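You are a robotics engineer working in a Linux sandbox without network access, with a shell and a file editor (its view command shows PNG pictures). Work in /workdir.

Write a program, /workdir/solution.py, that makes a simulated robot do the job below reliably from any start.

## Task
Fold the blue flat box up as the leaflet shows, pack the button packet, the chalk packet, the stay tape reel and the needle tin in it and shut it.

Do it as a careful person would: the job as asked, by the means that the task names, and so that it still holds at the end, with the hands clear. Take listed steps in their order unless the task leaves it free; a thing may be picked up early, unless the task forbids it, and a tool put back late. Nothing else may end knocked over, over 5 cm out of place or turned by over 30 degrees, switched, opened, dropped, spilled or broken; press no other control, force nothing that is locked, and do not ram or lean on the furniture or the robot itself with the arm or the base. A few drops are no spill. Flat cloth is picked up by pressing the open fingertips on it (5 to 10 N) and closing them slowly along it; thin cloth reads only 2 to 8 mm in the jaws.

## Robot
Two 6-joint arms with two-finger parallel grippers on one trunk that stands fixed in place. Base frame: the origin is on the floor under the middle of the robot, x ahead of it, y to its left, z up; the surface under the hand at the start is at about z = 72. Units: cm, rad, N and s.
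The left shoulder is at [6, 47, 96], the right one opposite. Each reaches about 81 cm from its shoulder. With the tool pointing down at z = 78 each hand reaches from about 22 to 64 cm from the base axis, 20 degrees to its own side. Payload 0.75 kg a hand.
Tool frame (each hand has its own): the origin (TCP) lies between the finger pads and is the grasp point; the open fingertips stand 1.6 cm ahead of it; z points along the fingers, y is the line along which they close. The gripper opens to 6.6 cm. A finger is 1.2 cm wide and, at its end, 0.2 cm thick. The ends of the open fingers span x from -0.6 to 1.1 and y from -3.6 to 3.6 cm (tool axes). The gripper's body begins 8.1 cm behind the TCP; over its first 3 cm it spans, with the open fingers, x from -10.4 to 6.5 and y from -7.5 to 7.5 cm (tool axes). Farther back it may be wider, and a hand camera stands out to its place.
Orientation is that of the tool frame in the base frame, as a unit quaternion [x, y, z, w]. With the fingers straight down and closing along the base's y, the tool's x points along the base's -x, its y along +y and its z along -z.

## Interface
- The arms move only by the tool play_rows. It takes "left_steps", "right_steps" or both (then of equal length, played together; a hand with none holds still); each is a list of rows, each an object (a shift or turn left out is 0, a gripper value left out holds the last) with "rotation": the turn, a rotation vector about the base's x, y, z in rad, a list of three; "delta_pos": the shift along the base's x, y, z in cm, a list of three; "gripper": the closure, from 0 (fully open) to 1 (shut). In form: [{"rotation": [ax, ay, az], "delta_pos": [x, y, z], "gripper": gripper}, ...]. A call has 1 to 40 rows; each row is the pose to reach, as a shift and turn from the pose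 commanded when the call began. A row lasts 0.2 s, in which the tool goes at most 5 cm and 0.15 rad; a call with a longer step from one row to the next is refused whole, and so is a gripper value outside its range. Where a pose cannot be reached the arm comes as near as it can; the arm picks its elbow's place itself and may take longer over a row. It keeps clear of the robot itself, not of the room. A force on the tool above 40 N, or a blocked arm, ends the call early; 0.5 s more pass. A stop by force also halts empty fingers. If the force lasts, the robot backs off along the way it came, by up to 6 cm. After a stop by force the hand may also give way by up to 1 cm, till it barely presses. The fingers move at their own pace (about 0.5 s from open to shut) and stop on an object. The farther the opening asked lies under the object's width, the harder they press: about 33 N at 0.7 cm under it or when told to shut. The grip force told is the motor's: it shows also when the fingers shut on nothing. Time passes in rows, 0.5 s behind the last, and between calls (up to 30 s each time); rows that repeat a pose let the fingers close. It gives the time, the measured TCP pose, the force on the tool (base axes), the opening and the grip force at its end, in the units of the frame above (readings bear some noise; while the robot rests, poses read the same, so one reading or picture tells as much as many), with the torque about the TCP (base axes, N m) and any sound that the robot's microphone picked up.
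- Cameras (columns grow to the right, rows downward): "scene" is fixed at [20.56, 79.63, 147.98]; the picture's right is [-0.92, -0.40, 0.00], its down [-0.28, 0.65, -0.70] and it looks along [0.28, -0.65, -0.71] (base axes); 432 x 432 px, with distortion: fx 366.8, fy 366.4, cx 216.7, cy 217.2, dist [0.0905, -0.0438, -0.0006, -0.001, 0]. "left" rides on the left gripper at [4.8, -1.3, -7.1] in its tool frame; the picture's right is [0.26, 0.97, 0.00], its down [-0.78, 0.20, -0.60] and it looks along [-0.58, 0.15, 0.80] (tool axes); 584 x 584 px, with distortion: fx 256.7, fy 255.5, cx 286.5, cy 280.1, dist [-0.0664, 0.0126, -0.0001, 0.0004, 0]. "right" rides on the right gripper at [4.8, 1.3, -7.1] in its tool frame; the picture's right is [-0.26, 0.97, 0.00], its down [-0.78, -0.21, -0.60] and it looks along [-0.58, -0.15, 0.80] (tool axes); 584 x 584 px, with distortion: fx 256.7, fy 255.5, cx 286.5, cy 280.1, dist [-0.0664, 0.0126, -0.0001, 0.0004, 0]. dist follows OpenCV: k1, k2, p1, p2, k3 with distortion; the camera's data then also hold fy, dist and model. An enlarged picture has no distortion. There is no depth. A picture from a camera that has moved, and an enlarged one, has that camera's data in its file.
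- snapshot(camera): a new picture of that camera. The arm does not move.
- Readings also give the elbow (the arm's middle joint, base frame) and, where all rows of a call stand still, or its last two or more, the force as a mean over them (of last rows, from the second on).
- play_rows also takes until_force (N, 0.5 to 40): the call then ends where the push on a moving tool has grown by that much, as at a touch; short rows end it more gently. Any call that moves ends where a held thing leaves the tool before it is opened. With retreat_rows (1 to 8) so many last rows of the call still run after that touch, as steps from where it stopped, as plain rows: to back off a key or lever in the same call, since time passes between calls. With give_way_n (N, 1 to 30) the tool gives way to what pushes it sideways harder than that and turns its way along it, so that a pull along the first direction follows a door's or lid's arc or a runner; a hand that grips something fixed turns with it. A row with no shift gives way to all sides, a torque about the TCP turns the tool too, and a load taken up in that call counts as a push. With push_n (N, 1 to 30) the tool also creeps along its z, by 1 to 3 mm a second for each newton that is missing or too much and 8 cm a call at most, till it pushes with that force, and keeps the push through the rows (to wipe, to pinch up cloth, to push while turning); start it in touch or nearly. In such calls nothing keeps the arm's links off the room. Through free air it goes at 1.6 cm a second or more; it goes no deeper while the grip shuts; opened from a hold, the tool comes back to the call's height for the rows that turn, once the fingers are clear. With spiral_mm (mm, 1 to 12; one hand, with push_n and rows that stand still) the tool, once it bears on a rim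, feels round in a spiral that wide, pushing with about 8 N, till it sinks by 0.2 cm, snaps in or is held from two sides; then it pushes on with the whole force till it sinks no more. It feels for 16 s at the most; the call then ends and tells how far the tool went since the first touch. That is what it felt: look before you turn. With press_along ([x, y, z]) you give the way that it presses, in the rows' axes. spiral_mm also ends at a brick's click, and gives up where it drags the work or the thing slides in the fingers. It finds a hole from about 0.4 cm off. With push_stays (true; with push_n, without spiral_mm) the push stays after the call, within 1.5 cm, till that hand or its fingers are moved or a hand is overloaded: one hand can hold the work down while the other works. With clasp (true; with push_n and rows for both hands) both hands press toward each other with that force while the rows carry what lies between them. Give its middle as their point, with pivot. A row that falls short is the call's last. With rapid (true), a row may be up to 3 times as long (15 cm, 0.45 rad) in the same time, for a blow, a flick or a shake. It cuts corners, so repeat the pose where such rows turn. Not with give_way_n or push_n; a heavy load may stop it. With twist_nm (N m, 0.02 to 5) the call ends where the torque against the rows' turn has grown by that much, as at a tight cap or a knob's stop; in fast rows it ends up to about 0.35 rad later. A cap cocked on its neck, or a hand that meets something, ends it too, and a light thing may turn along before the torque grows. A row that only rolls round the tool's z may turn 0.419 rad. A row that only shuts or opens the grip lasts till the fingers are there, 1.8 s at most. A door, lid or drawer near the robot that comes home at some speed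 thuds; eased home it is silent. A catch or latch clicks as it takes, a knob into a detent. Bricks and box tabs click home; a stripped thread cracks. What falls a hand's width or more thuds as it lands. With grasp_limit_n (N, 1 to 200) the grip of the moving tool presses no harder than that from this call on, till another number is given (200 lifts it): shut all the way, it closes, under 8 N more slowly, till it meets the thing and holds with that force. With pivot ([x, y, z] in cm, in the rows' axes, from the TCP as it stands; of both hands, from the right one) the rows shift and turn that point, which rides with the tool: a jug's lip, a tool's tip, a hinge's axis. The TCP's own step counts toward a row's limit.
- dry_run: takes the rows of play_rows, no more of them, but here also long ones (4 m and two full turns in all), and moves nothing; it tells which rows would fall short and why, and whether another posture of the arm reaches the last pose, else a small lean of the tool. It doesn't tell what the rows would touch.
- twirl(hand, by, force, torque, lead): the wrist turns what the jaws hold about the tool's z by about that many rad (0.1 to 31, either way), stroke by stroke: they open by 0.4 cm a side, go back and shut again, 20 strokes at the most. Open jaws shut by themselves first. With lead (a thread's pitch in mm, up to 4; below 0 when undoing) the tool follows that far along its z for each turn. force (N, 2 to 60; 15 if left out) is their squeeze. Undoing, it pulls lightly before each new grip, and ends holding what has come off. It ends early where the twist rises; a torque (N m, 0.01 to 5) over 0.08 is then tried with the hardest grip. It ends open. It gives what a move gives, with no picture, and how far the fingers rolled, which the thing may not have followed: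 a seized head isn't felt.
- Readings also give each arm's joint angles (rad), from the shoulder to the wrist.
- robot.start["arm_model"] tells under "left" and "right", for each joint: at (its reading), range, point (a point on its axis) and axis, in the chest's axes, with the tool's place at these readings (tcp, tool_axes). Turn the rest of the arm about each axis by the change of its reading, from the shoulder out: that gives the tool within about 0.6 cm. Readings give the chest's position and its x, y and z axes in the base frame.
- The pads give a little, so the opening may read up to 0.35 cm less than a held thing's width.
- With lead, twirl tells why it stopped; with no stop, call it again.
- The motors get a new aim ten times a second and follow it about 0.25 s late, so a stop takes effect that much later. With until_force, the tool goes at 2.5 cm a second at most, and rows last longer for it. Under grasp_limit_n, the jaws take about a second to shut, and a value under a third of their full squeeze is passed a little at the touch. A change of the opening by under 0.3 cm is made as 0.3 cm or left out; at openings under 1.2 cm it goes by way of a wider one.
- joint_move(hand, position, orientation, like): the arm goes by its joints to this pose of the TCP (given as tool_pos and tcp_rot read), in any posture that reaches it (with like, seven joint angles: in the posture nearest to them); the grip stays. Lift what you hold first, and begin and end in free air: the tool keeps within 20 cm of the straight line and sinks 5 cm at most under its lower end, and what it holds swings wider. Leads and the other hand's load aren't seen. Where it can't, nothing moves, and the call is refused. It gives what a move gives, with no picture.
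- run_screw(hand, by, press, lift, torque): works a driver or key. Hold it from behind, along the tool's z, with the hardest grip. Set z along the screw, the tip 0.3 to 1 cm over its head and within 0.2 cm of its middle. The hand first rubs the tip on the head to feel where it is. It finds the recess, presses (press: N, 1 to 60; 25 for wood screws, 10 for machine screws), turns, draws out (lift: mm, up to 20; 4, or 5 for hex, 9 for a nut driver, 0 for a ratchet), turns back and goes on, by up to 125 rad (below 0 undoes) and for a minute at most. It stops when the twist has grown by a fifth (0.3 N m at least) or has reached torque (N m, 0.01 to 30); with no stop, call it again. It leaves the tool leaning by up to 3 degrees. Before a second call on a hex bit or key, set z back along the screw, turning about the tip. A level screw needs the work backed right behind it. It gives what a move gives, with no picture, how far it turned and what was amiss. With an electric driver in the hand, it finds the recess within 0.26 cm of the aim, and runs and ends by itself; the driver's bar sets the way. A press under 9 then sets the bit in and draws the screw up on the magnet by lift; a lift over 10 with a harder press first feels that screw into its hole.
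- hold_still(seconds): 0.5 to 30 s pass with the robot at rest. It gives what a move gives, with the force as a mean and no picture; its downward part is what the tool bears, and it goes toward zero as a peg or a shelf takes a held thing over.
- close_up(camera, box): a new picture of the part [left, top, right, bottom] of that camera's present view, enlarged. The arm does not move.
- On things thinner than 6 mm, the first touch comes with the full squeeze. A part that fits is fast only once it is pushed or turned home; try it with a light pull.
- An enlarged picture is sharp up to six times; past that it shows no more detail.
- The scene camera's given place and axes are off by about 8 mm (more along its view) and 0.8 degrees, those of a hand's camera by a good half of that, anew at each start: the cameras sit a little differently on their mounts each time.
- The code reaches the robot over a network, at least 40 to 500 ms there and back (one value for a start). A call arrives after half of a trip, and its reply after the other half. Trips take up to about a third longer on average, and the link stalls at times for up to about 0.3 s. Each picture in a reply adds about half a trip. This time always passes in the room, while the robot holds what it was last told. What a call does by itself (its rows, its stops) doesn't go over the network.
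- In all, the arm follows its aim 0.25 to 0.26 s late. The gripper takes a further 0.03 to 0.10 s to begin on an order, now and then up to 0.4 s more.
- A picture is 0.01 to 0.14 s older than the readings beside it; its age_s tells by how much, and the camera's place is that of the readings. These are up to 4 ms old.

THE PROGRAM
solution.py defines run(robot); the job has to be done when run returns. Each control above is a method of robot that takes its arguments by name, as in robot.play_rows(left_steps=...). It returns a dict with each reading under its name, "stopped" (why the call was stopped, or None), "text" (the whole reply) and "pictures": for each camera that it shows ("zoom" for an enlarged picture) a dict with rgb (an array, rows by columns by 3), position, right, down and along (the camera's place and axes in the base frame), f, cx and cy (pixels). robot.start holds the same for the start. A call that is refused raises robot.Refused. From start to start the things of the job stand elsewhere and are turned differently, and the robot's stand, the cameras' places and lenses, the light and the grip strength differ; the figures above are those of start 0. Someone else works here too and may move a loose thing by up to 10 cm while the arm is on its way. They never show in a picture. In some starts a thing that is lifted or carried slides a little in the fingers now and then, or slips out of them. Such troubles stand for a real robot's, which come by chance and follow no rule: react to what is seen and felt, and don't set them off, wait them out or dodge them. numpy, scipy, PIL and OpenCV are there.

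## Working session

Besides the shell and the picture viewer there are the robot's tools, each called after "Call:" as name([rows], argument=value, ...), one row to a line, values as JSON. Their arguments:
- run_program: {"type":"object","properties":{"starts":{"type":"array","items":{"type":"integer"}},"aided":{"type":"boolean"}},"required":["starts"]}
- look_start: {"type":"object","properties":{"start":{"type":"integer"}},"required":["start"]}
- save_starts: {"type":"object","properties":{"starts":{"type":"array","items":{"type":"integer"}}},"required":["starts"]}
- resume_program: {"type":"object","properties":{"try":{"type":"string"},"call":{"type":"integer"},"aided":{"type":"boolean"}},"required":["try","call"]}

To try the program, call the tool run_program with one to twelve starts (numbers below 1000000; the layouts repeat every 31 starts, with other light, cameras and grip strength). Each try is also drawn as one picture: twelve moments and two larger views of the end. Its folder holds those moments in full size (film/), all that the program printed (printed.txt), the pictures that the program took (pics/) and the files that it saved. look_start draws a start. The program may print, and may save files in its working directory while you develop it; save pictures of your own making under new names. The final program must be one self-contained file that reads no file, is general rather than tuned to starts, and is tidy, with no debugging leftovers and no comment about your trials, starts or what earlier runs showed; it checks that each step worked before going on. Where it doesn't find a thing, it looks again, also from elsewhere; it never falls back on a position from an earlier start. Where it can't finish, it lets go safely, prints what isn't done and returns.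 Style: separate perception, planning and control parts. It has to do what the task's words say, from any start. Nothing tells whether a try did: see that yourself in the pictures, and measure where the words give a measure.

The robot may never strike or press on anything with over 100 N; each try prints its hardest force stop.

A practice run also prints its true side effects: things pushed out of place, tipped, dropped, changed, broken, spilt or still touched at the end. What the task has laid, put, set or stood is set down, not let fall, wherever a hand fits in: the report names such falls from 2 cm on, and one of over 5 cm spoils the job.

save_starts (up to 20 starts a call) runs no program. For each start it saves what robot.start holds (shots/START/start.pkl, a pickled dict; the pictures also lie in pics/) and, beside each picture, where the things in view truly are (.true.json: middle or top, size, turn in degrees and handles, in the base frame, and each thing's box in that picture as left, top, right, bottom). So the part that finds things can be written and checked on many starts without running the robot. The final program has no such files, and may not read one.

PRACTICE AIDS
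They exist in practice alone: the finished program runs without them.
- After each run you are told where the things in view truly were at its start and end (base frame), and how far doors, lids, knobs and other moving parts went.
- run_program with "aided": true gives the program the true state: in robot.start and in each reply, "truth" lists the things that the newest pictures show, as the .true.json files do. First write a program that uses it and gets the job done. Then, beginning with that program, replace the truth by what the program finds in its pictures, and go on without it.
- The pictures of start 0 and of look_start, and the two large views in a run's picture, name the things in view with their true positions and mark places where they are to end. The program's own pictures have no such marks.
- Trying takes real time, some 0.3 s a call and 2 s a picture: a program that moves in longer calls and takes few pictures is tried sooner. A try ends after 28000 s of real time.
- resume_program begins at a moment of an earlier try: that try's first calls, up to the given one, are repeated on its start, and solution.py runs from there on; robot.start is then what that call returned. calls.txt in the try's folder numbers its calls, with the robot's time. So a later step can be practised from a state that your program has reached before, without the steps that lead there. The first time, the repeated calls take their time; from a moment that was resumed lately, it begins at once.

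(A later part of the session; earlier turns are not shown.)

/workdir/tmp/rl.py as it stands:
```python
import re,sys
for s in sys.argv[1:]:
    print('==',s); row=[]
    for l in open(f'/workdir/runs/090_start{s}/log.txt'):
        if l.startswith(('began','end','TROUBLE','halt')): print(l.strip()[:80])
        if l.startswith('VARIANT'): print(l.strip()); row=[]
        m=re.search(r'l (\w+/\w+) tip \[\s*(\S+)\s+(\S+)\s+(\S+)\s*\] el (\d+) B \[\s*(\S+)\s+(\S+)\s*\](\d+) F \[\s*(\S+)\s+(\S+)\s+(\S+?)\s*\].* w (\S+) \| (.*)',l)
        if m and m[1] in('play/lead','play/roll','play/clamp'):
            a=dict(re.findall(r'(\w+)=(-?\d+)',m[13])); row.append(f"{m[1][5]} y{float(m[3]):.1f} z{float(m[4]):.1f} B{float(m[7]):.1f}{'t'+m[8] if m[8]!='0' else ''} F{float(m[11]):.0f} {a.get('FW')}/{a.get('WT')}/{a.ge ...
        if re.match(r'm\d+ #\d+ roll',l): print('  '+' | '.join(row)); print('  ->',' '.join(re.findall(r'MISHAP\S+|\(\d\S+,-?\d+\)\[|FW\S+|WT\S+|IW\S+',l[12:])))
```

```bash
cd /workdir; cat src/k_arm.py; sed -n 1,141p src/b_carton.py; cat dev/pk.py
```

```text
# ---------------------------------------------------------------- control: the arms

class Body:
    """The link to the robot, with its latest readings."""

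    def __init__(self, robot):
        self.robot, self.readings, self.clicks = robot, dict(robot.start), 0

    def call(self, control, **arguments):
        try:
            reply = getattr(self.robot, control)(**arguments)
        except self.robot.Refused as refusal:
            raise Trouble(f"{control} was refused: {refusal}") from None
        self.readings.update(reply)
        self.clicks += sum(line.count("click") for line in reply["text"].splitlines() if line.startswith("heard"))
        return reply

    def joints(self, hand):
        return np.array(self.readings[hand + "_joint angles"])[JOINTS]

    def read_pose(self, hand):
        return Pose(self.readings[hand + "_tool_pos"],
                    Rotation.from_quat(self.readings[hand + "_tcp_rot"]).as_matrix())

    def picture(self, camera, data):
        return Picture(camera, data, None if camera == "scene" else self.joints(camera))


class Arm:
    """One arm, driven in true poses: the tracker's joint offsets are taken out of every command."""

    def __init__(self, body, tracker, hand):
        self.body, self.tracker, self.hand = body, tracker, hand
        self.linkage = tracker.linkages[hand]

    @property
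    def joints(self):
        return self.body.joints(self.hand) + self.tracker.offsets(self.hand)

    @property
    def pose(self):
        as_read = self.linkage.tool(self.body.joints(self.hand))
        return self.linkage.tool(self.joints) @ as_read.inverse() @ self.body.read_pose(self.hand)

    @property
    def opening(self):
        return self.body.readings[self.hand + "_grip_width"]

    @property
    def is_holding(self):
        return self.opening > 1.2 and self.body.readings[self.hand + "_grip_force"] > 3

    @property
    def force(self):
        return np.array(self.body.readings[self.hand + "_wrist_force"])

    @property
    def torque(self):
        return np.array(self.body.readings[self.hand + "_wrist_torque"])

    def fingertip(self, side):
        return self.pose([TIP_X, side * self.opening / 2, TIP_Z])

    def play(self, poses, openings=None, holding=False, **options):
        """Pass through the poses, one to a row; False if stopped by a force or, when holding, by a lost grip."""
        joints, _ = self.linkage.track(np.array([pose.p for pose in poses]), np.array([pose.R for pose in poses]),
                                       self.joints)
        anchor = last = self.body.read_pose(self.hand)
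        aims = []
        for q, opening in zip(joints, np.broadcast_to(np.nan if openings is None else openings, len(poses))):
            aim = self.linkage.tool(q - self.tracker.offsets(self.hand))
            aims += [(pose, opening) for pose in densified([last, aim], ROW_SHIFT, ROW_TURN)]
            last = aim
        releases = 0 if holding else 3
        while aims:
            rows = []
            for aim, opening in aims[:40]:
                rows.append({"delta_pos": (aim.p - anchor.p).tolist(),
                             "rotation": rotvec_of(aim.R @ anchor.R.T).tolist()})
                if np.isfinite(opening):
                    rows[-1]["gripper"] = float(np.clip(1 - opening / FULL_OPENING, 0, 1))
            stopped = self.body.call("play_rows", **{self.hand + "_steps": rows}, **options)["stopped"]
            if not stopped:
                anchor, aims = aim, aims[40:]
            elif releases and "left the tool" in stopped:
                anchor, releases = self.body.read_pose(self.hand), releases - 1
                aims = aims[np.argmin([pose_gap(anchor, pose) for pose, _ in aims[:40]]):]
            else:
                return False
        return True

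    def glide(self, *poses, step=2.0, opening=None, rest=1, **options):
        """Go straight from pose to pose, at most step cm to a row."""
        path = densified([self.pose, *poses], step)
        return self.play(path + path[-1:] * rest, opening, **options)

    def settle(self, pose, within=0.12, tries=4):
        """Take out what the soft joints leave of a move."""
        for _ in range(tries):
            if pose_gap(self.pose, pose) < within:
                break
            self.glide(pose)

    def loaded(self, force):
        """The pose to command so that the tool, held where it is, pushes with this much more force."""
        tool, points, axes = self.linkage.chain(self.joints)
        torques = np.cross(axes, tool.p - points) @ np.asarray(force) / 100
        return self.linkage.tool(self.joints + torques / JOINT_STIFFNESS) @ tool.inverse() @ self.pose

    def press(self, force, within=2.5):
        """Bear down on what the tool touches till it pushes back with this force; False if it does not."""
        for _ in range(6):
            missing = force - self.force
            if np.linalg.norm(missing) < within:
                return True
            self.play([self.loaded(-0.8 * missing) if self.force[2] > 7 else self.pose.shifted(-0.25 * EZ)] * 2)
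        return False

    def unload(self):
        self.play([self.loaded(self.force)] * 2)

    def wait(self, seconds):
        self.body.call("hold_still", seconds=seconds)

    def grip(self, opening, **options):
        return self.play([self.pose], opening, **options)

    def swing(self, joints):
        """Go through free air to a posture; False if the robot finds no way there."""
        as_read = joints - self.tracker.offsets(self.hand)
        pose = self.linkage.tool(as_read)
        try:
            reply = self.body.call("joint_move", hand=self.hand, position=pose.p.tolist(),
                                   orientation=Rotation.from_matrix(pose.R).as_quat().tolist(),
                                   like=np.insert(as_read, 2, 0.0).tolist())
        except Trouble:
            return False
        if reply["stopped"]:
            raise Trouble("the arm met something on its way")
        return True

    def snapshot(self):
        picture = self.body.picture(self.hand, self.body.call("snapshot", camera=self.hand)["pictures"][self.hand])
        picture.hide_fingers(self.tracker.mount(self.hand), self.opening, 6)
        if self.is_holding:
            picture.hide_load(self.tracker.mount(self.hand))
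        return picture


# ---------------------------------------------------------------- the carton's design

TABLE_Z = 72.0
CARD = 0.3


class Panel:
    """One stiff piece of the blank, in the blank's flat coordinates (x across, y toward the lid)."""

    def __init__(self, parent, hinge, out, outline):
        self.parent = parent
        self.hinge = np.array([*hinge, 0.0])
        self.out = np.array([*out, 0.0])
        self.axis = np.cross(self.out, EZ)
        self.outline = anticlockwise(outline)
        self.length = float((self.outline @ self.out[:2]).max() - self.hinge @ self.out)


def mirrored(points, sign):
    return [(sign * x, y) for x, y in points]


def both_halves(points):
    return list(points) + mirrored(points, -1)[::-1]


def design_panels():
    panels = {
        "floor": Panel(None, (0, 0), (0, 1), both_halves([(9.15, -7.4), (9.15, 7.4)])),
        "front wall": Panel("floor", (0, -7.4), (0, -1), both_halves([(9.2, -12.1), (9.2, -7.4)])),
        "wall top": Panel("front wall", (0, -12.1), (0, -1), both_halves([(8.8, -12.8), (8.8, -12.1)])),
        "inner wall": Panel("wall top", (0, -12.8), (0, -1), both_halves([(8.55, -17.27), (8.83, -12.8)])),
        "back wall": Panel("floor", (0, 7.4), (0, 1), both_halves([(9.15, 7.4), (9.15, 12.1)])),
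        "lid": Panel("back wall", (0, 12.1), (0, 1), both_halves([(8.75, 12.1), (8.75, 25.85)])),
        "lid flap": Panel("lid", (0, 25.85), (0, 1), both_halves([(8.2, 25.85), (7.15, 29.85)])),
    }
    for name, s in (("left", -1), ("right", 1)):
        panels[name + " side"] = Panel("floor", (s * 9.15, 0), (s, 0), mirrored(
            [(9.15, -7.05), (13.85, -7.05), (13.85, 7.05), (9.15, 7.05)], s))
        panels[name + " front ear"] = Panel(name + " side", (s * 11.55, -7.05), (0, -1), mirrored(
            [(9.45, -7.05), (9.45, -13.05), (12.7, -13.05), (13.7, -11.0), (13.7, -7.05)], s))
        panels[name + " back ear"] = Panel(name + " side", (s * 11.55, 7.05), (0, 1), mirrored(
            [(9.5, 7.05), (13.7, 7.05), (13.7, 10.5), (12.7, 12.45), (9.5, 12.45)], s))
        panels[name + " lid wing"] = Panel("lid", (s * 8.7, 20.3), (s, 0), mirrored(
            [(8.7, 12.7), (9.4, 12.8), (10.2, 13.3), (11.0, 14.2), (11.8, 15.4), (12.6, 17.0),
             (12.6, 23.7), (8.7, 25.2)], s))
    return panels


PANELS = design_panels()
FOLDS = [name for name in PANELS if name != "floor"]
TAB_SPAN = (3.2, 6.85)
SLOTS = [np.array(mirrored([(3.2, -6.95), (6.85, -6.95), (6.85, -6.5), (3.2, -6.5)], s)) for s in (-1, 1)]


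def lineage(name):
    """The creases between the floor and this panel."""
    return [] if name == "floor" else lineage(PANELS[name].parent) + [name]


SIDES, EARS, WINGS = ([name for name in FOLDS if name.endswith(kind)] for kind in ("side", "ear", "wing"))
LOCKED = {name: 90.0 for name in lineage("inner wall") + SIDES + [ear for ear in EARS if "front" in ear]}


def is_rolled(carton):
    """The front wall stays upright only when its inner wall is rolled down over the ears."""
    return carton.angles["front wall"] > 79


def hinge_frame(name, along=0.0):
    """In flat coordinates: origin on the crease, x out over the panel, z out of its inner face."""
    panel = PANELS[name]
    return Pose(panel.hinge + along * panel.axis, np.column_stack([panel.out, -panel.axis, EZ]))


class Carton:
    """Where the carton is (pose of its floor's mid-plane) and how far each crease is folded."""

    def __init__(self, pose, angles=None):
        self.pose = pose
        self.angles = {name: 0.0 for name in FOLDS}
        self.angles.update(angles or {})

    @staticmethod
    def on_table(x, y, yaw, angles=None):
        return Carton(Pose([x, y, TABLE_Z + CARD / 2], turn_deg(EZ, yaw)), angles)

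    def changed(self, angles=None, pose=None):
        return Carton(pose or self.pose, {**self.angles, **(angles or {})})

    def placements(self):
        """For each panel, the pose that takes its flat coordinates to the base frame."""
        placed = {"floor": self.pose}
        for name in FOLDS:
            panel = PANELS[name]
            placed[name] = placed[panel.parent] @ Pose.about(panel.hinge, panel.axis * np.radians(self.angles[name]))
        return placed

    def crease(self, name, along=0.0):
        """The crease's frame in the base frame, as it rides on the parent panel."""
        return self.placements()[PANELS[name].parent] @ hinge_frame(name, along)

    def corners(self):
        placed = self.placements()
        return {name: placed[name](np.pad(PANELS[name].outline, ((0, 0), (0, 1)))) for name in PANELS}


# ---------------------------------------------------------------- the things to be packed

ITEM_HEIGHT = 1.7


class Item:
    """A thing to pack: its size, the range of its tints, and where it lies (pose of the middle of its foot)."""

    def __init__(self, name, length, width, green, yellow):
        self.name, self.length, self.width, self.green, self.yellow = name, length, width, green, yellow
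        self.is_round, self.pose, self.place, self.failed_grips = length == width, None, None, []

    def has_tint(self, tint):
        low, high = zip(self.green, self.yellow)
        return ((tint > low) & (tint < high)).all(-1)

    def outline(self, count=40):
        """Points round the rim, and the outward direction at each."""
        if self.is_round:
            normals = spin(2, np.arange(count) * 2 * np.pi / count)[..., 0]
            return normals * self.width / 2, normals
        normals = np.repeat([EX, EY, -EX, -EY], count // 4, axis=0)
        along = np.cross(EZ, normals) * np.tile(np.linspace(-0.85, 0.85, count // 4), 4)[:, None]
        return (normals + along) * [self.length / 2, self.width / 2, 0], normals


def wanted_items():
    """Those with a strong colour come first: under glare they may pass for the pale ones, but not the other way round."""
    return [Item("button packet", 5.2, 3.8, (-3.0, -0.42), (-0.5, 3.0)),
            Item("needle tin", 4.1, 4.1, (0.2, 3.0), (-0.6, 0.6)),
            Item("chalk packet", 4.8, 4.2, (-0.3, 0.12), (-0.1, 3.0)),
            Item("stay tape reel", 4.4, 4.4, (-0.2, 0.1), (-0.3, 0.25))]
ITEMS=('button packet','needle tin','chalk packet','stay tape reel')
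def item_truth(n):
    t=TRUTH.get(n); return f"T({t['centre'][0]},{t['centre'][1]},{t['centre'][2]} y{t['yaw']:.0f} t{t['tilt']}){'' if n in FRESH else '?'}" if t else ''
_find=TopView.find; SC=[0]
def find(V,item):
    r=_find(V,item); SC[0]=r[1]; return r
TopView.find=find
_spot=Packer.spot; SAVED=[None]
def spot(B,item,picture,middle,radius):
    r=_spot(B,item,picture,middle,radius); t=TRUTH.get(item.name)
    log(f"  #{B.body.robot._n-1+OFFSET[0]} spot {item.name[:6]} {picture.camera[0]} r{radius:.0f} {SC[0]:.2f}",(f"at {item.pose.p.round(1)} err {(item.pose.p+[0,0,.85]-t['centre']).round(1) if t else ''} {'' if item.is_round or not t else round(wrap_deg(2*(item.pose.yaw-t['yaw']))/2)} {'IN %s'%item.place.p.round(1) if item.place else ''}" if r else 'NO '+item_truth(item.name)))
    if SAVED[0] is not picture and (PICS or not r or SC[0]<.75): SAVED[0]=picture; save(picture.rgb,'spot_'+item.name[:4])
    return r
Packer.spot=spot; PICS=False
_transfer=Packer.transfer
def transfer(B,item,arm,way):
    checkpoint(B,f't{B.count:02d}',quiet=True); B.count+=1; NOTE[:]=[]
    log(f"t{B.count-1:02d} #{B.body.robot._n-1+OFFSET[0]} {item.name} {arm.hand} lean {np.degrees(np.arccos(-way.poses[0].R[2,2])):.0f} e{way.merit(arm.linkage,B.room)[1][0]:.2f} to {B.carton.pose.inverse()(way.foot.p).round(1)}")
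    try: _transfer(B,item,arm,way)
    finally: log('   ',' '.join(NOTE),item_truth(item.name),diffs(B))
Packer.transfer=transfer
_cal=Packer.calibrate
def calibrate(B,arm):
    _cal(B,arm); log(f"#{B.body.robot._n-1+OFFSET[0]} calibrated",np.degrees(B.tracker.offsets(arm.hand)).round(1),B.tracker.errors[BLOCK[arm.hand]][6:9].round(2),'sd',np.degrees(np.sqrt(np.diag(B.tracker.cov)[BLOCK[arm.hand]][:6])).round(2),diffs(B))
Packer.calibrate=calibrate
def nr(B): return f"#{B.body.robot._n-1+OFFSET[0]}"
def lid_truth(): return ' '.join(f"{ABBR[n]}={TRUTH[n]['now']:.0f}{'' if n in FRESH else '?'}" for n in ('back wall','lid','lid flap','left lid wing','right lid wing') if n in TRUTH and 'now' in TRUTH[n])
def lid_est(B): return ' '.join(f"{ABBR[n]}{B.carton.angles[n]:.0f}" for n in ('back wall','lid','lid flap'))
_see=Job.see_lid; _close=Job.close_lid; _press_lid=Job.press_lid; _let=Bench.let_go; _trace=Job.trace; _fc=follow_carton; TR=[]
def follow_carton(prior,pictures):
    r=_fc(prior,pictures); TR.append((r,pictures)); del TR[:-3]; return r
def see_lid(B,cartons,pictures):
    try: _see(B,cartons,pictures)
    finally: seen(B,cartons)
def seen(B,cartons):
    log('  ',nr(B),'see',[f"{lid_slope(t.carton):.0f}:{rim_share(t,p):.2f}+{rim_share(t,p,'lid'):.2f}" for t,p in TR[-len(cartons):]],lid_est(B),'|',lid_truth())
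    for p in TR[-1][1][-2:]: save(draw(p,B.tracker.camera(p)[0],B.carton),'see')
def trace(B,keys,step):
    for k in keys:
        _trace(B,[k],step); NOTE.append(f"{TRUTH['lid']['now']+TRUTH['back wall']['now']:.0f}/{TRUTH['lid flap']['now']:.0f}{'' if 'lid flap' in FRESH else '?'}" if 'lid' in TRUTH else '')
def close_lid(B):
    checkpoint(B,f'c{B.count:02d}',quiet=True); B.count+=1; NOTE[:]=[]; log(f'c{B.count-1:02d}',nr(B),'close',B.front.hand)
    try: _close(B)
    finally:
        log('   ',' '.join(NOTE)); log('   ',f'v{LAST[0]}:{LAST[1]:.2f}',lid_est(B),'|',lid_truth(),diffs(B)[:32])
        for p in TR[-1][1][-2:]: save(draw(p,B.tracker.camera(p)[0],B.carton),'shut')
def press_lid(B):
    _press_lid(B); log(nr(B),'press lid',lid_est(B),'|',lid_truth())
def let_go(B):
    log(nr(B),'LET GO',sys.exc_info()[1]); _let(B)
Job.see_lid=see_lid; Job.close_lid=close_lid; Job.press_lid=press_lid; Bench.let_go=let_go; Job.trace=trace
def whole(B):
    if not globals().get('CK'): B.survey(); log(diffs(B))
    if not any(i.pose for i in B.items): B.persist(B.fold); checkpoint(B,'folded')
    if not all(i.place for i in B.items): B.persist(B.pack); checkpoint(B,'packed')
    B.persist(B.shut); log('undone',B.undone())
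```

```bash
cd /workdir; python3 tmp/rl.py 21 22 64 98 2>&1 | sed 's/ | /|/g' | cut -c1-520
```

```text
== 21
began 15
VARIANT deepflat
  l y-8.0 z6.3 B0.5 F2 61/62/3|l y-5.4 z5.7 B0.7 F3 81/72/7|l y-4.4 z5.4 B0.7 F15 92/74/-1|r y-3.8 z3.8 B0.8 F5 91/86/9|r y-3.0 z3.8 B0.8 F2 90/84/7|r y-2.4 z4.4 B0.9 F0 88/84/7|r y-2.2 z5.4 B0.8 F5 88/86/7|r y-4.0 z4.9 B1.2 F6 84/90/7|r y-4.9 z4.8 B0.3 F5 82/93/8|r y-5.4 z4.9 B0.3 F0 87/96/8|r y-6.9 z5.1 B0.0 F1 86/95/8|r y-7.0 z4.1 B-0.2 F3 88/96/9
  -> MISHAP:clamp/roll (33.2,47.4,-168)[ FW52 WT58
VARIANT deep
  l y-5.8 z5.7 B0.8t1 F1 77/78/5|l y-4.9 z5.2 B0.9 F16 86/82/-3|r y-3.9 z3.5 B1.0 F6 90/97/7|r y-3.3 z3.7 B1.1 F2 86/90/6|r y-2.9 z4.2 B1.1 F3 83/92/6|r y-2.9 z5.2 B1.1 F5 83/95/7|r y-4.4 z4.7 B1.0 F4 86/94/7|r y-5.2 z4.5 B0.3 F7 86/95/12|r y-5.8 z4.6 B0.1 F3 86/94/19|r y-7.8 z4.8 B-0.7 F-0 87/96/13|r y-7.8 z4.1 B-0.8 F5 86/94/13
  -> MISHAP:clamp/roll (33.0,46.7,-165)[ FW51 WT60/56 IW4/6
VARIANT deeplow
  l y-5.8 z5.6 B0.8t1 F3 75/77/10|l y-4.8 z5.2 B2.1 F13 70/87/7|r y-4.1 z3.9 B2.1 F8 72/95/12|r y-3.3 z3.6 B2.1 F6 72/95/12|r y-2.8 z4.2 B2.1 F10 69/95/12|r y-2.8 z5.1 B2.1 F31 70/93/16|r y-4.2 z4.8 B2.7t1 F26 70/93/16|r y-5.8 z4.9 B2.4t17 F15 70/93/15|r y-5.3 z5.5 B2.8t1 F8 67/95/13
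  -> MISHAP:play/roll (34.2,39.8,-164)[ FW52 WT60/56 IW3/7
VARIANT deep
  l y-5.8 z5.6 B0.8 F3 75/77/9|l y-5.2 z5.0 B2.1 F15 65/93/6|r y-4.0 z3.9 B2.1 F8 73/95/12|r y-3.6 z3.7 B2.1 F7 69/96/12|r y-3.2 z4.2 B2.1 F11 67/96/12|r y-3.0 z5.3 B2.1 F16 67/96/12|r y-4.6 z4.9 B2.3t1 F14 71/95/12|r y-6.1 z5.0 B1.9t17 F16 70/94/13|r y-5.9 z5.5 B2.3 F24 70/92/17|r y-7.7 z5.6 B2.3 F36 70/92/18|r y-7.8 z5.7 B2.3 F4 69/94/13
  -> MISHAP:play/roll (34.5,37.7,-162)[ FW53 WT57 IW5
VARIANT deepflat
  l y-5.9 z5.7 B0.2 F3 81/71/9|l y-5.0 z5.4 B0.3 F14 91/72/2|r y-4.1 z3.5 B0.3 F4 91/87/15|r y-3.3 z3.7 B0.3 F1 89/83/11|r y-3.0 z4.5 B0.3 F-0 83/84/11|r y-2.9 z5.4 B0.3 F0 84/87/12|r y-4.7 z4.9 B0.2 F1 81/88/12|r y-5.5 z4.9 B-0.5 F3 79/91/12|r y-5.8 z5.0 B-0.5 F0 86/92/13|r y-7.6 z5.1 B-0.9 F-0 86/91/12|r y-7.6 z4.0 B-0.9 F-0 86/93/14|r y-6.8 z3.2 B-1.1 F5 88/96/16|r y-6.8 z2.2 B-0.5 F5 88/97/41|r y-6.0 z0.9 B0.5 F0 89/97/59|c y-6.6 z1.1 B0.8 F-2 90/72/108|c y-6.7 z1.2 B0.7t1 F4 90/79/102
  -> (35.0,37.4,-161)[ FW90 WT90/79 IW90/100
halt
end #571 clock 1100.4 real 1322
== 22
began 15
VARIANT deepflat
  l y-5.8 z5.6 B0.1 F4 79/75/7|l y-5.0 z5.0 B0.1 F16 86/86/-1|r y-4.0 z3.8 B0.2 F7 91/87/10|r y-3.3 z3.7 B0.3 F2 89/86/7|r y-2.9 z4.4 B0.3 F1 85/85/7|r y-3.0 z5.5 B0.4 F5 82/89/7|r y-4.5 z4.8 B0.4 F5 86/92/7|r y-5.5 z4.8 B-0.3 F5 83/93/8|r y-5.9 z5.0 B-0.2 F-0 88/96/9|r y-7.5 z5.1 B-0.3 F1 87/97/8|r y-7.7 z4.3 B-0.4 F4 87/96/8
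  -> MISHAP:clamp/roll (35.7,40.7,-30)[ FW52 WT43/56 IW18/2
VARIANT deep
  l y-5.8 z5.7 B0.3t1 F3 77/78/5|l y-4.9 z4.9 B1.8 F14 66/96/3|r y-4.0 z4.0 B1.9 F8 73/98/6|r y-3.5 z3.6 B1.9 F7 68/100/6|r y-3.1 z4.2 B1.9 F9 66/100/6|r y-2.9 z5.3 B2.1 F9 66/100/6|r y-4.4 z4.9 B2.7t2 F13 67/100/6|r y-6.0 z4.7 B2.1t21 F17 66/100/6|r y-5.4 z5.5 B2.8 F28 66/100/8|r y-7.1 z5.9 B2.8 F4 65/99/7
  -> MISHAP:play/roll (37.1,45.1,-31)[ FW54 WT43/59 IW19/2
VARIANT deeplow
  l y-5.6 z5.6 B0.6t1 F2 76/80/4|l y-4.8 z5.1 B0.7 F15 83/87/-2|r y-3.9 z3.6 B0.8 F4 87/96/6|r y-3.4 z3.6 B0.8 F2 84/92/6|r y-3.0 z4.1 B0.8 F4 80/96/7|r y-2.7 z5.0 B1.0 F16 81/94/11|r y-3.8 z4.7 B1.8 F16 81/93/13|r y-5.1 z4.3 B0.5 F17 83/84/35|r y-6.4 z4.0 B-1.0 F1 87/95/30|r y-7.5 z5.0 B-1.4 F-2 84/83/26|r y-7.6 z3.8 B-1.4 F0 84/84/27|r y-6.7 z3.2 B-1.2 F4 86/87/28|r y-6.6 z2.1 B-0.7 F7 88/97/39|r y-5.7 z1.1 B0.4 F1 88/97/57|c y-6.4 z1.1 B-0.0 F0 89/93/67|c y-6.9 z1.1 B-0.1t1 F-2 89/74/97|c y-6.6 z1.4 B0.2t1 F2 90
  -> (36.9,45.6,-32)[ FW90 WT90/80 IW90/99
halt
end #490 clock 846.8 real 1101
== 64
began 15
VARIANT deepflat
  l y-8.0 z6.3 B0.6t1 F2 58/66/4|l y-5.4 z5.6 B0.6 F5 81/73/6|l y-4.9 z5.3 B0.6 F13 86/82/-2|r y-3.9 z3.5 B0.7 F4 91/93/8|r y-3.2 z3.4 B0.7 F5 89/92/7|r y-3.1 z4.2 B0.7 F2 81/94/7|r y-3.1 z5.7 B0.8 F3 79/88/6|r y-4.4 z4.8 B0.8 F4 83/93/8|r y-5.2 z4.8 B0.2 F4 81/94/8|r y-5.5 z4.6 B0.2 F2 91/97/10|r y-7.9 z5.5 B-0.7 F3 85/92/7|r y-7.8 z4.1 B-0.7 F4 88/97/8
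  -> MISHAP:clamp/roll (45.1,47.7,154)[ FW54? WT41/56 IW18/1
VARIANT deep
  l y-5.7 z5.9 B0.8t1 F2 76/79/5|l y-5.0 z5.3 B1.2 F11 79/87/-1|r y-4.1 z3.8 B1.4 F7 83/95/8|r y-3.8 z3.6 B1.2 F5 78/97/6|r y-3.1 z4.2 B1.2 F7 78/97/7|r y-3.0 z5.2 B1.1 F11 78/96/8|r y-4.2 z4.8 B2.0 F16 78/95/10|r y-5.3 z4.9 B1.0 F13 78/95/10|r y-6.3 z5.5 B1.2 F19 78/93/13|r y-8.0 z5.6 B1.3 F21 79/92/15|r y-8.1 z4.6 B1.3 F28 79/91/18
  -> MISHAP:clamp/roll (43.9,45.0,156)[ FW54 WT44/56 IW19/6
VARIANT deeplow
  l y-5.7 z5.6 B0.9 F3 75/77/8|l y-4.8 z5.0 B2.7 F13 61/94/8|r y-4.1 z3.9 B2.7 F8 65/98/10|r y-3.4 z3.7 B2.7 F11 63/98/10|r y-2.9 z4.2 B2.7 F17 62/99/10|r y-2.8 z5.2 B2.7 F18 62/99/10|r y-3.4 z5.1 B2.1 F28 60/93/20
  -> MISHAP:roll/roll (42.0,42.4,155)[ FW52 WT47/58 IW21/7
VARIANT deep
  l y-5.7 z5.7 B1.0t1 F4 74/77/10|l y-4.9 z5.1 B2.1 F14 71/89/5|r y-3.9 z3.8 B2.1 F9 76/94/11|r y-3.3 z3.6 B2.1 F8 73/95/12|r y-2.9 z4.2 B2.1 F12 71/95/12|r y-2.9 z5.3 B2.1 F10 71/95/12|r y-4.1 z4.8 B2.6 F17 74/94/12|r y-5.8 z4.9 B2.2t16 F13 73/94/13|r y-5.8 z5.5 B2.6 F20 72/94/13|r y-7.6 z5.7 B2.6 F28 72/94/14|r y-7.8 z5.1 B2.5 F4 71/94/13
  -> MISHAP:play/roll (40.8,39.9,156)[ FW53 WT51/58 IW16/7
VARIANT deepflat
  l y-5.7 z5.9 B1.4t2 F3 73/77/9|l y-5.1 z5.0 B2.7 F12 64/91/8|r y-4.2 z4.0 B2.7 F7 69/94/10|r y-3.9 z3.8 B2.7 F7 63/94/10|r y-3.1 z4.3 B2.8 F7 65/95/10|r y-3.0 z5.3 B2.8 F7 65/97/10|r y-4.5 z4.9 B3.3 F12 63/96/10|r y-5.7 z4.9 B3.4 F4 48/92/11|r y-5.9 z4.5 B6.4 F0 35/92/11|r y-7.6 z4.8 B6.8 F-3 53/61/7|r y-7.6 z4.3 B6.8 F2 53/59/7|r y-7.1 z2.9 B6.8 F1 53/59/7|r y-6.7 z2.3 B6.8 F1 53/59/7|r y-6.0 z1.1 B7.4 F2 53/59/7|c y-6.3 z1.0 B7.4 F2 53/59/7
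  -> MISHAP:clamp/clamp (37.6,33.2,158)[ FW53 WT46/59 IW20/7
halt
end #474 clock 954.3 real 1190
== 98
began 15
VARIANT deepflat
  l y-8.2 z6.3 B-0.1 F2 60/62/3|l y-5.3 z5.7 B0.2 F4 82/72/7|l y-4.7 z5.5 B0.3 F13 87/78/-0|r y-3.8 z3.7 B0.5 F4 90/92/8|r y-3.3 z3.8 B0.5 F3 86/88/7|r y-2.8 z4.5 B0.6 F2 83/87/6|r y-2.6 z5.4 B0.5 F4 84/92/7|r y-4.6 z5.0 B0.7 F5 81/92/8|r y-5.0 z4.9 B0.6 F7 77/95/9|r y-5.7 z5.3 B1.1 F17 78/90/20|r y-7.1 z5.2 B1.2 F17 79/84/30|r y-7.2 z4.0 B1.2 F19 82/68/60
  -> MISHAP:clamp/roll (32.8,44.0,-159)[ FW52 WT52 IW30
VARIANT deep
  l y-5.7 z5.6 B1.6t1 F3 63/64/33|l y-5.0 z4.5 B3.6 F14 45/82/35|r y-4.1 z3.8 B4.0 F5 46/78/37|r y-3.4 z3.6 B4.1 F-1 44/78/36|r y-3.1 z4.3 B4.1 F-1 42/71/34|r y-2.8 z5.0 B4.2 F2 40/79/37|r y-4.7 z4.7 B7.5t1 F-0 23/40/20
  -> MISHAP:roll/roll (34.7,37.8,-159)[ FW37 WT37/43 IW26/21
VARIANT deeplow
  l y-8.3 z6.0 B0.4t1 F1 50/55/28|l y-5.4 z5.6 B2.0t1 F2 59/67/34|l y-4.8 z4.4 B3.7 F10 41/83/36|r y-4.2 z3.8 B4.0 F2 43/78/38|r y-3.2 z3.6 B4.2 F-2 42/78/37|r y-2.9 z4.1 B4.3 F-0 38/74/36|r y-2.7 z4.7 B4.3 F-0 36/81/38|r y-4.5 z4.4 B7.5t1 F-1 22/42/22
  -> MISHAP:roll/roll (36.8,31.0,-159)[ FW33 WT51/43 IW13/22
VARIANT deep
  l y-5.9 z5.6 B1.6t1 F2 63/64/33|l y-5.0 z4.5 B3.6 F16 46/81/35|r y-4.3 z3.6 B4.3 F5 42/78/37|r y-3.4 z3.4 B4.5 F-1 40/76/35|r y-3.1 z4.3 B4.7 F-1 40/65/32|r y-2.8 z5.1 B4.8 F-1 39/71/33|r y-4.8 z4.6 B7.3t1 F-0 24/39/20
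  -> MISHAP:roll/roll (39.0,25.6,-159)[ FW39 WT46/43 IW18/21
VARIANT deepflat
  l y-8.0 z6.0 B0.7t1 F2 53/54/28|l y-5.3 z5.6 B1.9 F3 62/65/33|l y-4.9 z4.4 B3.7 F12 41/86/34|r y-4.0 z3.8 B4.2 F4 44/78/38|r y-3.2 z3.7 B4.3 F-1 43/76/36|r y-2.9 z4.5 B4.4 F-1 42/68/34|r y-2.8 z5.4 B4.4 F1 39/72/35|r y-4.5 z5.0 B8.0 F2 20/39/20
  -> MISHAP:roll/roll (33.2,41.3,-158)[ FW77/31 WT24/43 IW2/21
halt
end #479 clock 897.9 real 1135
```

```bash
cd /workdir; sed -e "s#runs/090_start{s}#runs/{s}#" tmp/rl.py | sed -e "s/print('  ->',.*/print('  ->',' '.join(re.findall(r'MISHAP\\\\S+|FW\\\\S+|WT\\\\S+|IW\\\\S+',l[12:]))); row=[]/" > tmp/rl2.py; python3 tmp/rl2.py 086_start98 086_start97 083_start64 083_start74 2>&1 | sed 's/ | /|/g' | cut -c1-620
```

```text
== 086_start98
  l y-4.8 z5.8 B0.4 F4 82/73/7|l y-3.9 z5.5 B0.5 F12 91/77/-0|r y-3.1 z3.8 B0.8 F3 91/86/9|r y-2.6 z4.0 B0.9 F1 88/86/8|r y-2.4 z4.2 B0.9 F-0 85/91/8|r y-2.3 z4.9 B0.9 F3 85/95/8|r y-3.8 z4.4 B0.2 F4 88/95/8|r y-4.1 z4.4 B-0.1 F3 87/95/8|r y-4.9 z4.7 B-0.6 F-1 89/96/8|r y-6.7 z4.9 B-0.5 F-0 55/71/2|r y-6.6 z4.0 B1.8 F2 42/56/2|r y-6.0 z2.9 B2.8 F2 44/56/1|r y-6.1 z2.4 B3.5 F2 45/56/1|r y-5.7 z1.1 B4.0 F2 45/56/1|c y-5.5 z1.4 B2.3 F18 87/18/-6
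  -> MISHAP:clamp/roll FW53 WT42/37 IW-5/-1
  l y-4.9 z5.9 B0.7t1 F2 80/76/6|l y-3.8 z5.4 B0.8 F13 91/78/-1|r y-3.1 z3.9 B1.1 F4 91/88/8|r y-2.6 z3.8 B1.2 F-0 88/90/7|r y-2.4 z4.3 B1.1 F1 85/91/7|r y-2.2 z4.9 B1.1 F5 86/95/7|r y-3.8 z4.5 B0.3 F4 87/94/8|r y-4.0 z4.3 B0.1 F5 86/96/8|r y-4.8 z4.6 B-0.5 F-1 89/96/8|r y-6.8 z4.9 B-0.6 F-2 55/72/2|r y-6.5 z4.0 B1.8 F3 42/53/2|r y-6.0 z2.9 B2.7 F1 44/53/1|r y-5.9 z2.3 B3.5 F1 45/53/1|r y-5.7 z1.2 B4.0 F2 46/53/1|c y-5.5 z1.6 B2.4 F25 86/19/-6
  -> MISHAP:clamp/roll FW52 WT38
  l y-4.6 z5.8 B0.9 F3 79/78/6|l y-3.8 z5.5 B0.9 F12 87/80/-0|r y-3.0 z3.9 B1.1 F6 89/90/7|r y-2.5 z3.8 B1.1 F0 87/91/7|r y-2.2 z4.2 B1.1 F1 85/92/7|r y-2.2 z4.9 B1.1 F3 85/95/8|r y-3.8 z4.5 B0.2 F3 86/94/7|r y-4.0 z4.3 B0.0 F4 86/96/8|r y-4.8 z4.7 B-0.3 F0 77/89/5|r y-6.7 z4.9 B-0.2 F-1 53/68/2|r y-6.4 z4.2 B1.7 F2 43/53/2|r y-6.0 z2.9 B2.8 F2 42/52/2|r y-5.8 z2.2 B3.5 F2 44/52/1|r y-5.5 z1.0 B4.0 F2 44/52/1|c y-5.7 z1.3 B2.1 F14 87/17/-5
  -> MISHAP:clamp/roll FW53 WT33/36 IW4/-1
  l y-4.8 z5.9 B0.9t1 F5 77/81/5|l y-3.9 z5.4 B1.0 F13 83/85/0|r y-3.1 z3.9 B1.1 F6 87/91/8|r y-2.6 z3.7 B1.1 F0 85/93/8|r y-2.5 z4.3 B1.1 F0 81/94/8|r y-2.3 z5.0 B1.1 F7 82/93/13|r y-3.9 z4.5 B0.9 F7 84/94/10|r y-4.1 z4.4 B0.7 F7 84/93/14|r y-4.8 z4.5 B0.5 F0 84/90/23|r y-7.0 z4.9 B-0.8 F-1 86/91/16|r y-6.7 z4.0 B-0.8 F1 87/89/16|r y-6.3 z3.2 B-0.8 F5 90/94/17|r y-6.2 z2.2 B0.1 F8 89/98/40|r y-5.8 z1.1 B0.8 F1 89/97/58|c y-6.1 z1.1 B0.7 F2 89/86/78|c y-7.0 z1.2 B0.4t5 F-0 90/70/108|c y-6.7 z1.1 B0.8 F3 90/78/102|c y-6.5 z1.1 B1.0 F6 90/80/100
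  -> FW90 WT90/80 IW90/99
end #1065 clock 2102.1 real 3117
== 086_start97
  l y-4.8 z5.8 B0.2 F5 81/75/7|l y-3.8 z5.4 B0.2 F14 91/77/-0|r y-3.1 z3.8 B0.5 F4 91/86/11|r y-2.5 z3.9 B0.6 F-1 88/86/7|r y-2.4 z4.2 B0.5 F-0 84/92/8|r y-2.3 z4.9 B0.5 F2 85/95/9|r y-3.9 z4.6 B-0.1 F3 88/92/7|r y-4.0 z4.4 B-0.1 F4 87/95/8|r y-4.6 z4.5 B-0.3 F-2 90/96/9|r y-6.6 z5.0 B-0.9 F-1 86/96/8|r y-6.7 z4.1 B-0.9 F3 86/95/8|r y-6.2 z3.1 B-0.9 F5 87/96/16|r y-5.8 z2.3 B0.2 F3 88/97/40|r y-5.8 z1.2 B0.6 F5 89/98/58|c y-5.9 z1.2 B0.7 F13 89/85/79|c y-6.5 z1.2 B0.6t4 F13 90/70/106|c y-6.8 z1.1 B0.4 F13 90/78/102|c y-6.6 z0.9 B0.7 F13 90/81/100
  -> FW90 WT90/80 IW90/98
end #973 clock 1909.5 real 2922
== 083_start64
  l y-10.0 z3.9 B-0.1 F5 55/22/None|l y-9.9 z4.5 B-0.8 F4 68/37/None|l y-10.3 z4.3 B-0.9 F12 61/68/None|l y-9.6 z4.5 B-0.8 F18 68/80/None|l y-9.6 z3.1 B1.2 F0 38/69/None|l y-4.6 z5.9 B-0.0 F4 84/70/8|l y-3.9 z5.5 B0.0 F13 90/75/2|r y-3.0 z3.9 B0.3 F6 91/83/12|r y-1.9 z3.6 B0.5 F2 91/85/11|r y-1.6 z4.2 B0.5 F1 89/86/10|r y-1.7 z4.9 B0.4 F1 88/91/9|r y-3.3 z4.5 B-0.1 F1 87/93/8|r y-3.4 z4.5 B-0.2 F3 87/93/8|r y-3.9 z4.6 B-0.5 F1 80/89/6|r y-6.0 z5.0 B-0.4 F-2 58/67/3|r y-5.8 z4.1 B1.8 F2 42/55/2|r y-5.5 z3.1 B3.4 F3 42/54/2|r y-5.2 z2.2 B3.8 F4 43/54/1|r y-5.0 z0.9 B4.1 F2 44/54/1|c y-5.5 z1.3 B1.8 F3 88/16/-6
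  -> MISHAP:clamp/roll FW51? WT30/35 IW8/-1
  l y-4.6 z5.8 B-0.0 F4 85/70/7|l y-3.9 z5.4 B0.1 F14 91/77/0|r y-2.8 z3.8 B0.7 F6 91/86/10|r y-1.9 z3.6 B0.7 F0 91/88/9|r y-1.7 z4.3 B0.7 F0 87/88/8|r y-1.6 z4.9 B0.7 F-0 88/92/8|r y-3.3 z4.5 B0.0 F3 88/92/8|r y-3.3 z4.4 B-0.1 F4 88/93/8|r y-4.1 z4.5 B-0.5 F-1 89/96/8|r y-6.0 z5.0 B-0.5 F-2 58/66/2|r y-6.0 z3.9 B1.8 F-1 40/56/2|r y-5.4 z3.3 B3.8 F2 42/55/2|r y-5.3 z2.2 B3.8 F1 42/55/1|r y-5.1 z1.0 B4.1 F1 43/55/1|c y-4.6 z1.6 B2.7 F14 86/19/-6
  -> MISHAP:clamp/roll FW52 WT34 IW4/-1
  l y-4.8 z5.8 B-0.1 F2 82/74/7|l y-3.7 z5.1 B-0.0 F16 91/82/-0|r y-2.9 z3.7 B0.6 F7 88/90/9|r y-1.9 z3.7 B0.8 F1 89/89/8|r y-1.8 z4.3 B0.7 F1 85/90/8|r y-1.6 z4.7 B0.8 F1 87/95/9|r y-3.3 z4.5 B-0.1 F0 86/94/8|r y-3.4 z4.7 B-0.3 F4 86/92/7|r y-4.0 z4.4 B-0.5 F-1 89/96/9|r y-6.0 z5.0 B-0.4 F-1 59/66/2|r y-6.1 z3.8 B1.7 F-2 39/57/2|r y-5.2 z3.6 B3.6 F3 34/56/2|r y-5.3 z1.9 B4.1 F2 42/55/1|r y-5.1 z1.1 B4.2 F2 42/55/1|c y-4.4 z1.6 B3.0 F14 86/18/-6
  -> MISHAP:clamp/roll FW53 WT29/35 IW6/-1
  l y-4.6 z5.8 B0.1 F4 81/75/7|l y-3.7 z5.2 B0.2 F15 89/82/0|r y-3.0 z3.9 B0.5 F10 88/90/8|r y-1.9 z3.3 B0.5 F2 90/92/9|r y-1.7 z4.2 B0.5 F-0 86/90/8|r y-1.6 z4.9 B0.4 F-1 87/93/8|r y-3.2 z4.6 B-0.3 F2 87/92/7|r y-3.6 z4.5 B-0.7 F4 86/93/8|r y-4.0 z4.5 B-1.1 F0 79/91/7|r y-6.0 z5.0 B-1.1 F-0 59/76/4|r y-6.0 z4.6 B-1.1 F17 50/108/6|r y-5.9 z4.6 B0.2 F3 44/111/4
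  -> MISHAP:play/roll FW43 WT48/62 IW17/2
  l y-7.5 z6.7 B-0.3t1 F2 62/71/2|l y-4.5 z5.7 B0.9 F4 75/84/4|l y-3.9 z5.2 B0.9 F14 81/92/-2|r y-2.7 z3.9 B1.5 F10 82/94/11|r y-1.9 z3.6 B1.5 F3 82/95/8|r y-1.6 z4.2 B1.4 F4 81/95/8|r y-1.5 z5.0 B1.4 F7 81/94/10|r y-3.2 z4.6 B1.3 F8 81/94/12|r y-3.3 z4.5 B1.1 F9 81/92/16|r y-4.2 z4.5 B1.1 F3 83/86/31|r y-6.0 z4.8 B0.5 F1 83/88/25|r y-6.1 z4.0 B0.4 F2 82/89/23|r y-5.4 z3.2 B0.1 F7 83/86/32|r y-5.4 z2.2 B0.4 F6 88/97/42|r y-5.1 z1.0 B1.1 F7 89/98/60|c y-5.4 z1.0 B1.2 F3 89/81/85|c y-6.1 z1.1 B0.9t8 F0 90/75/106|c y-5.9 z1.1 B1.1t1 F5 90/80/101
  -> FW90? WT90/80 IW90/99
end #1166 clock 2389.8 real 3531
== 083_start74
  l y-10.1 z4.0 B0.4 F5 55/19/None|l y-9.8 z4.2 B0.2 F6 60/41/None|l y-10.1 z4.1 B0.2 F11 56/71/None|l y-9.4 z4.5 B0.3 F17 65/79/None|l y-9.8 z3.4 B1.4 F0 41/67/None|l y-4.6 z5.8 B0.5 F5 83/72/9|l y-3.8 z5.5 B0.6 F15 90/76/2|r y-2.9 z3.9 B1.1 F7 91/85/11|r y-1.9 z3.5 B1.2 F1 91/88/10|r y-1.6 z4.2 B1.3 F0 89/88/8|r y-1.6 z4.8 B1.2 F2 89/92/8|r y-3.3 z4.5 B0.8 F2 88/93/8|r y-3.6 z4.6 B0.5 F4 88/92/7|r y-3.9 z4.4 B0.6 F-1 90/97/10|r y-5.8 z5.0 B0.2 F-2 87/96/8|r y-6.1 z3.9 B0.1 F1 87/96/10|r y-5.5 z3.5 B0.1 F6 88/97/11|r y-5.7 z2.3 B0.5 F7 88/98/38|r y-5.0 z1.0 B1.5 F7 89/98/58|c y-5.2 z1.0 B1.6 F5 89/82/84|c y-5.8 
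  -> FW90 WT90/80 IW90/99
end #1025 clock 2029.6 real 2784
```

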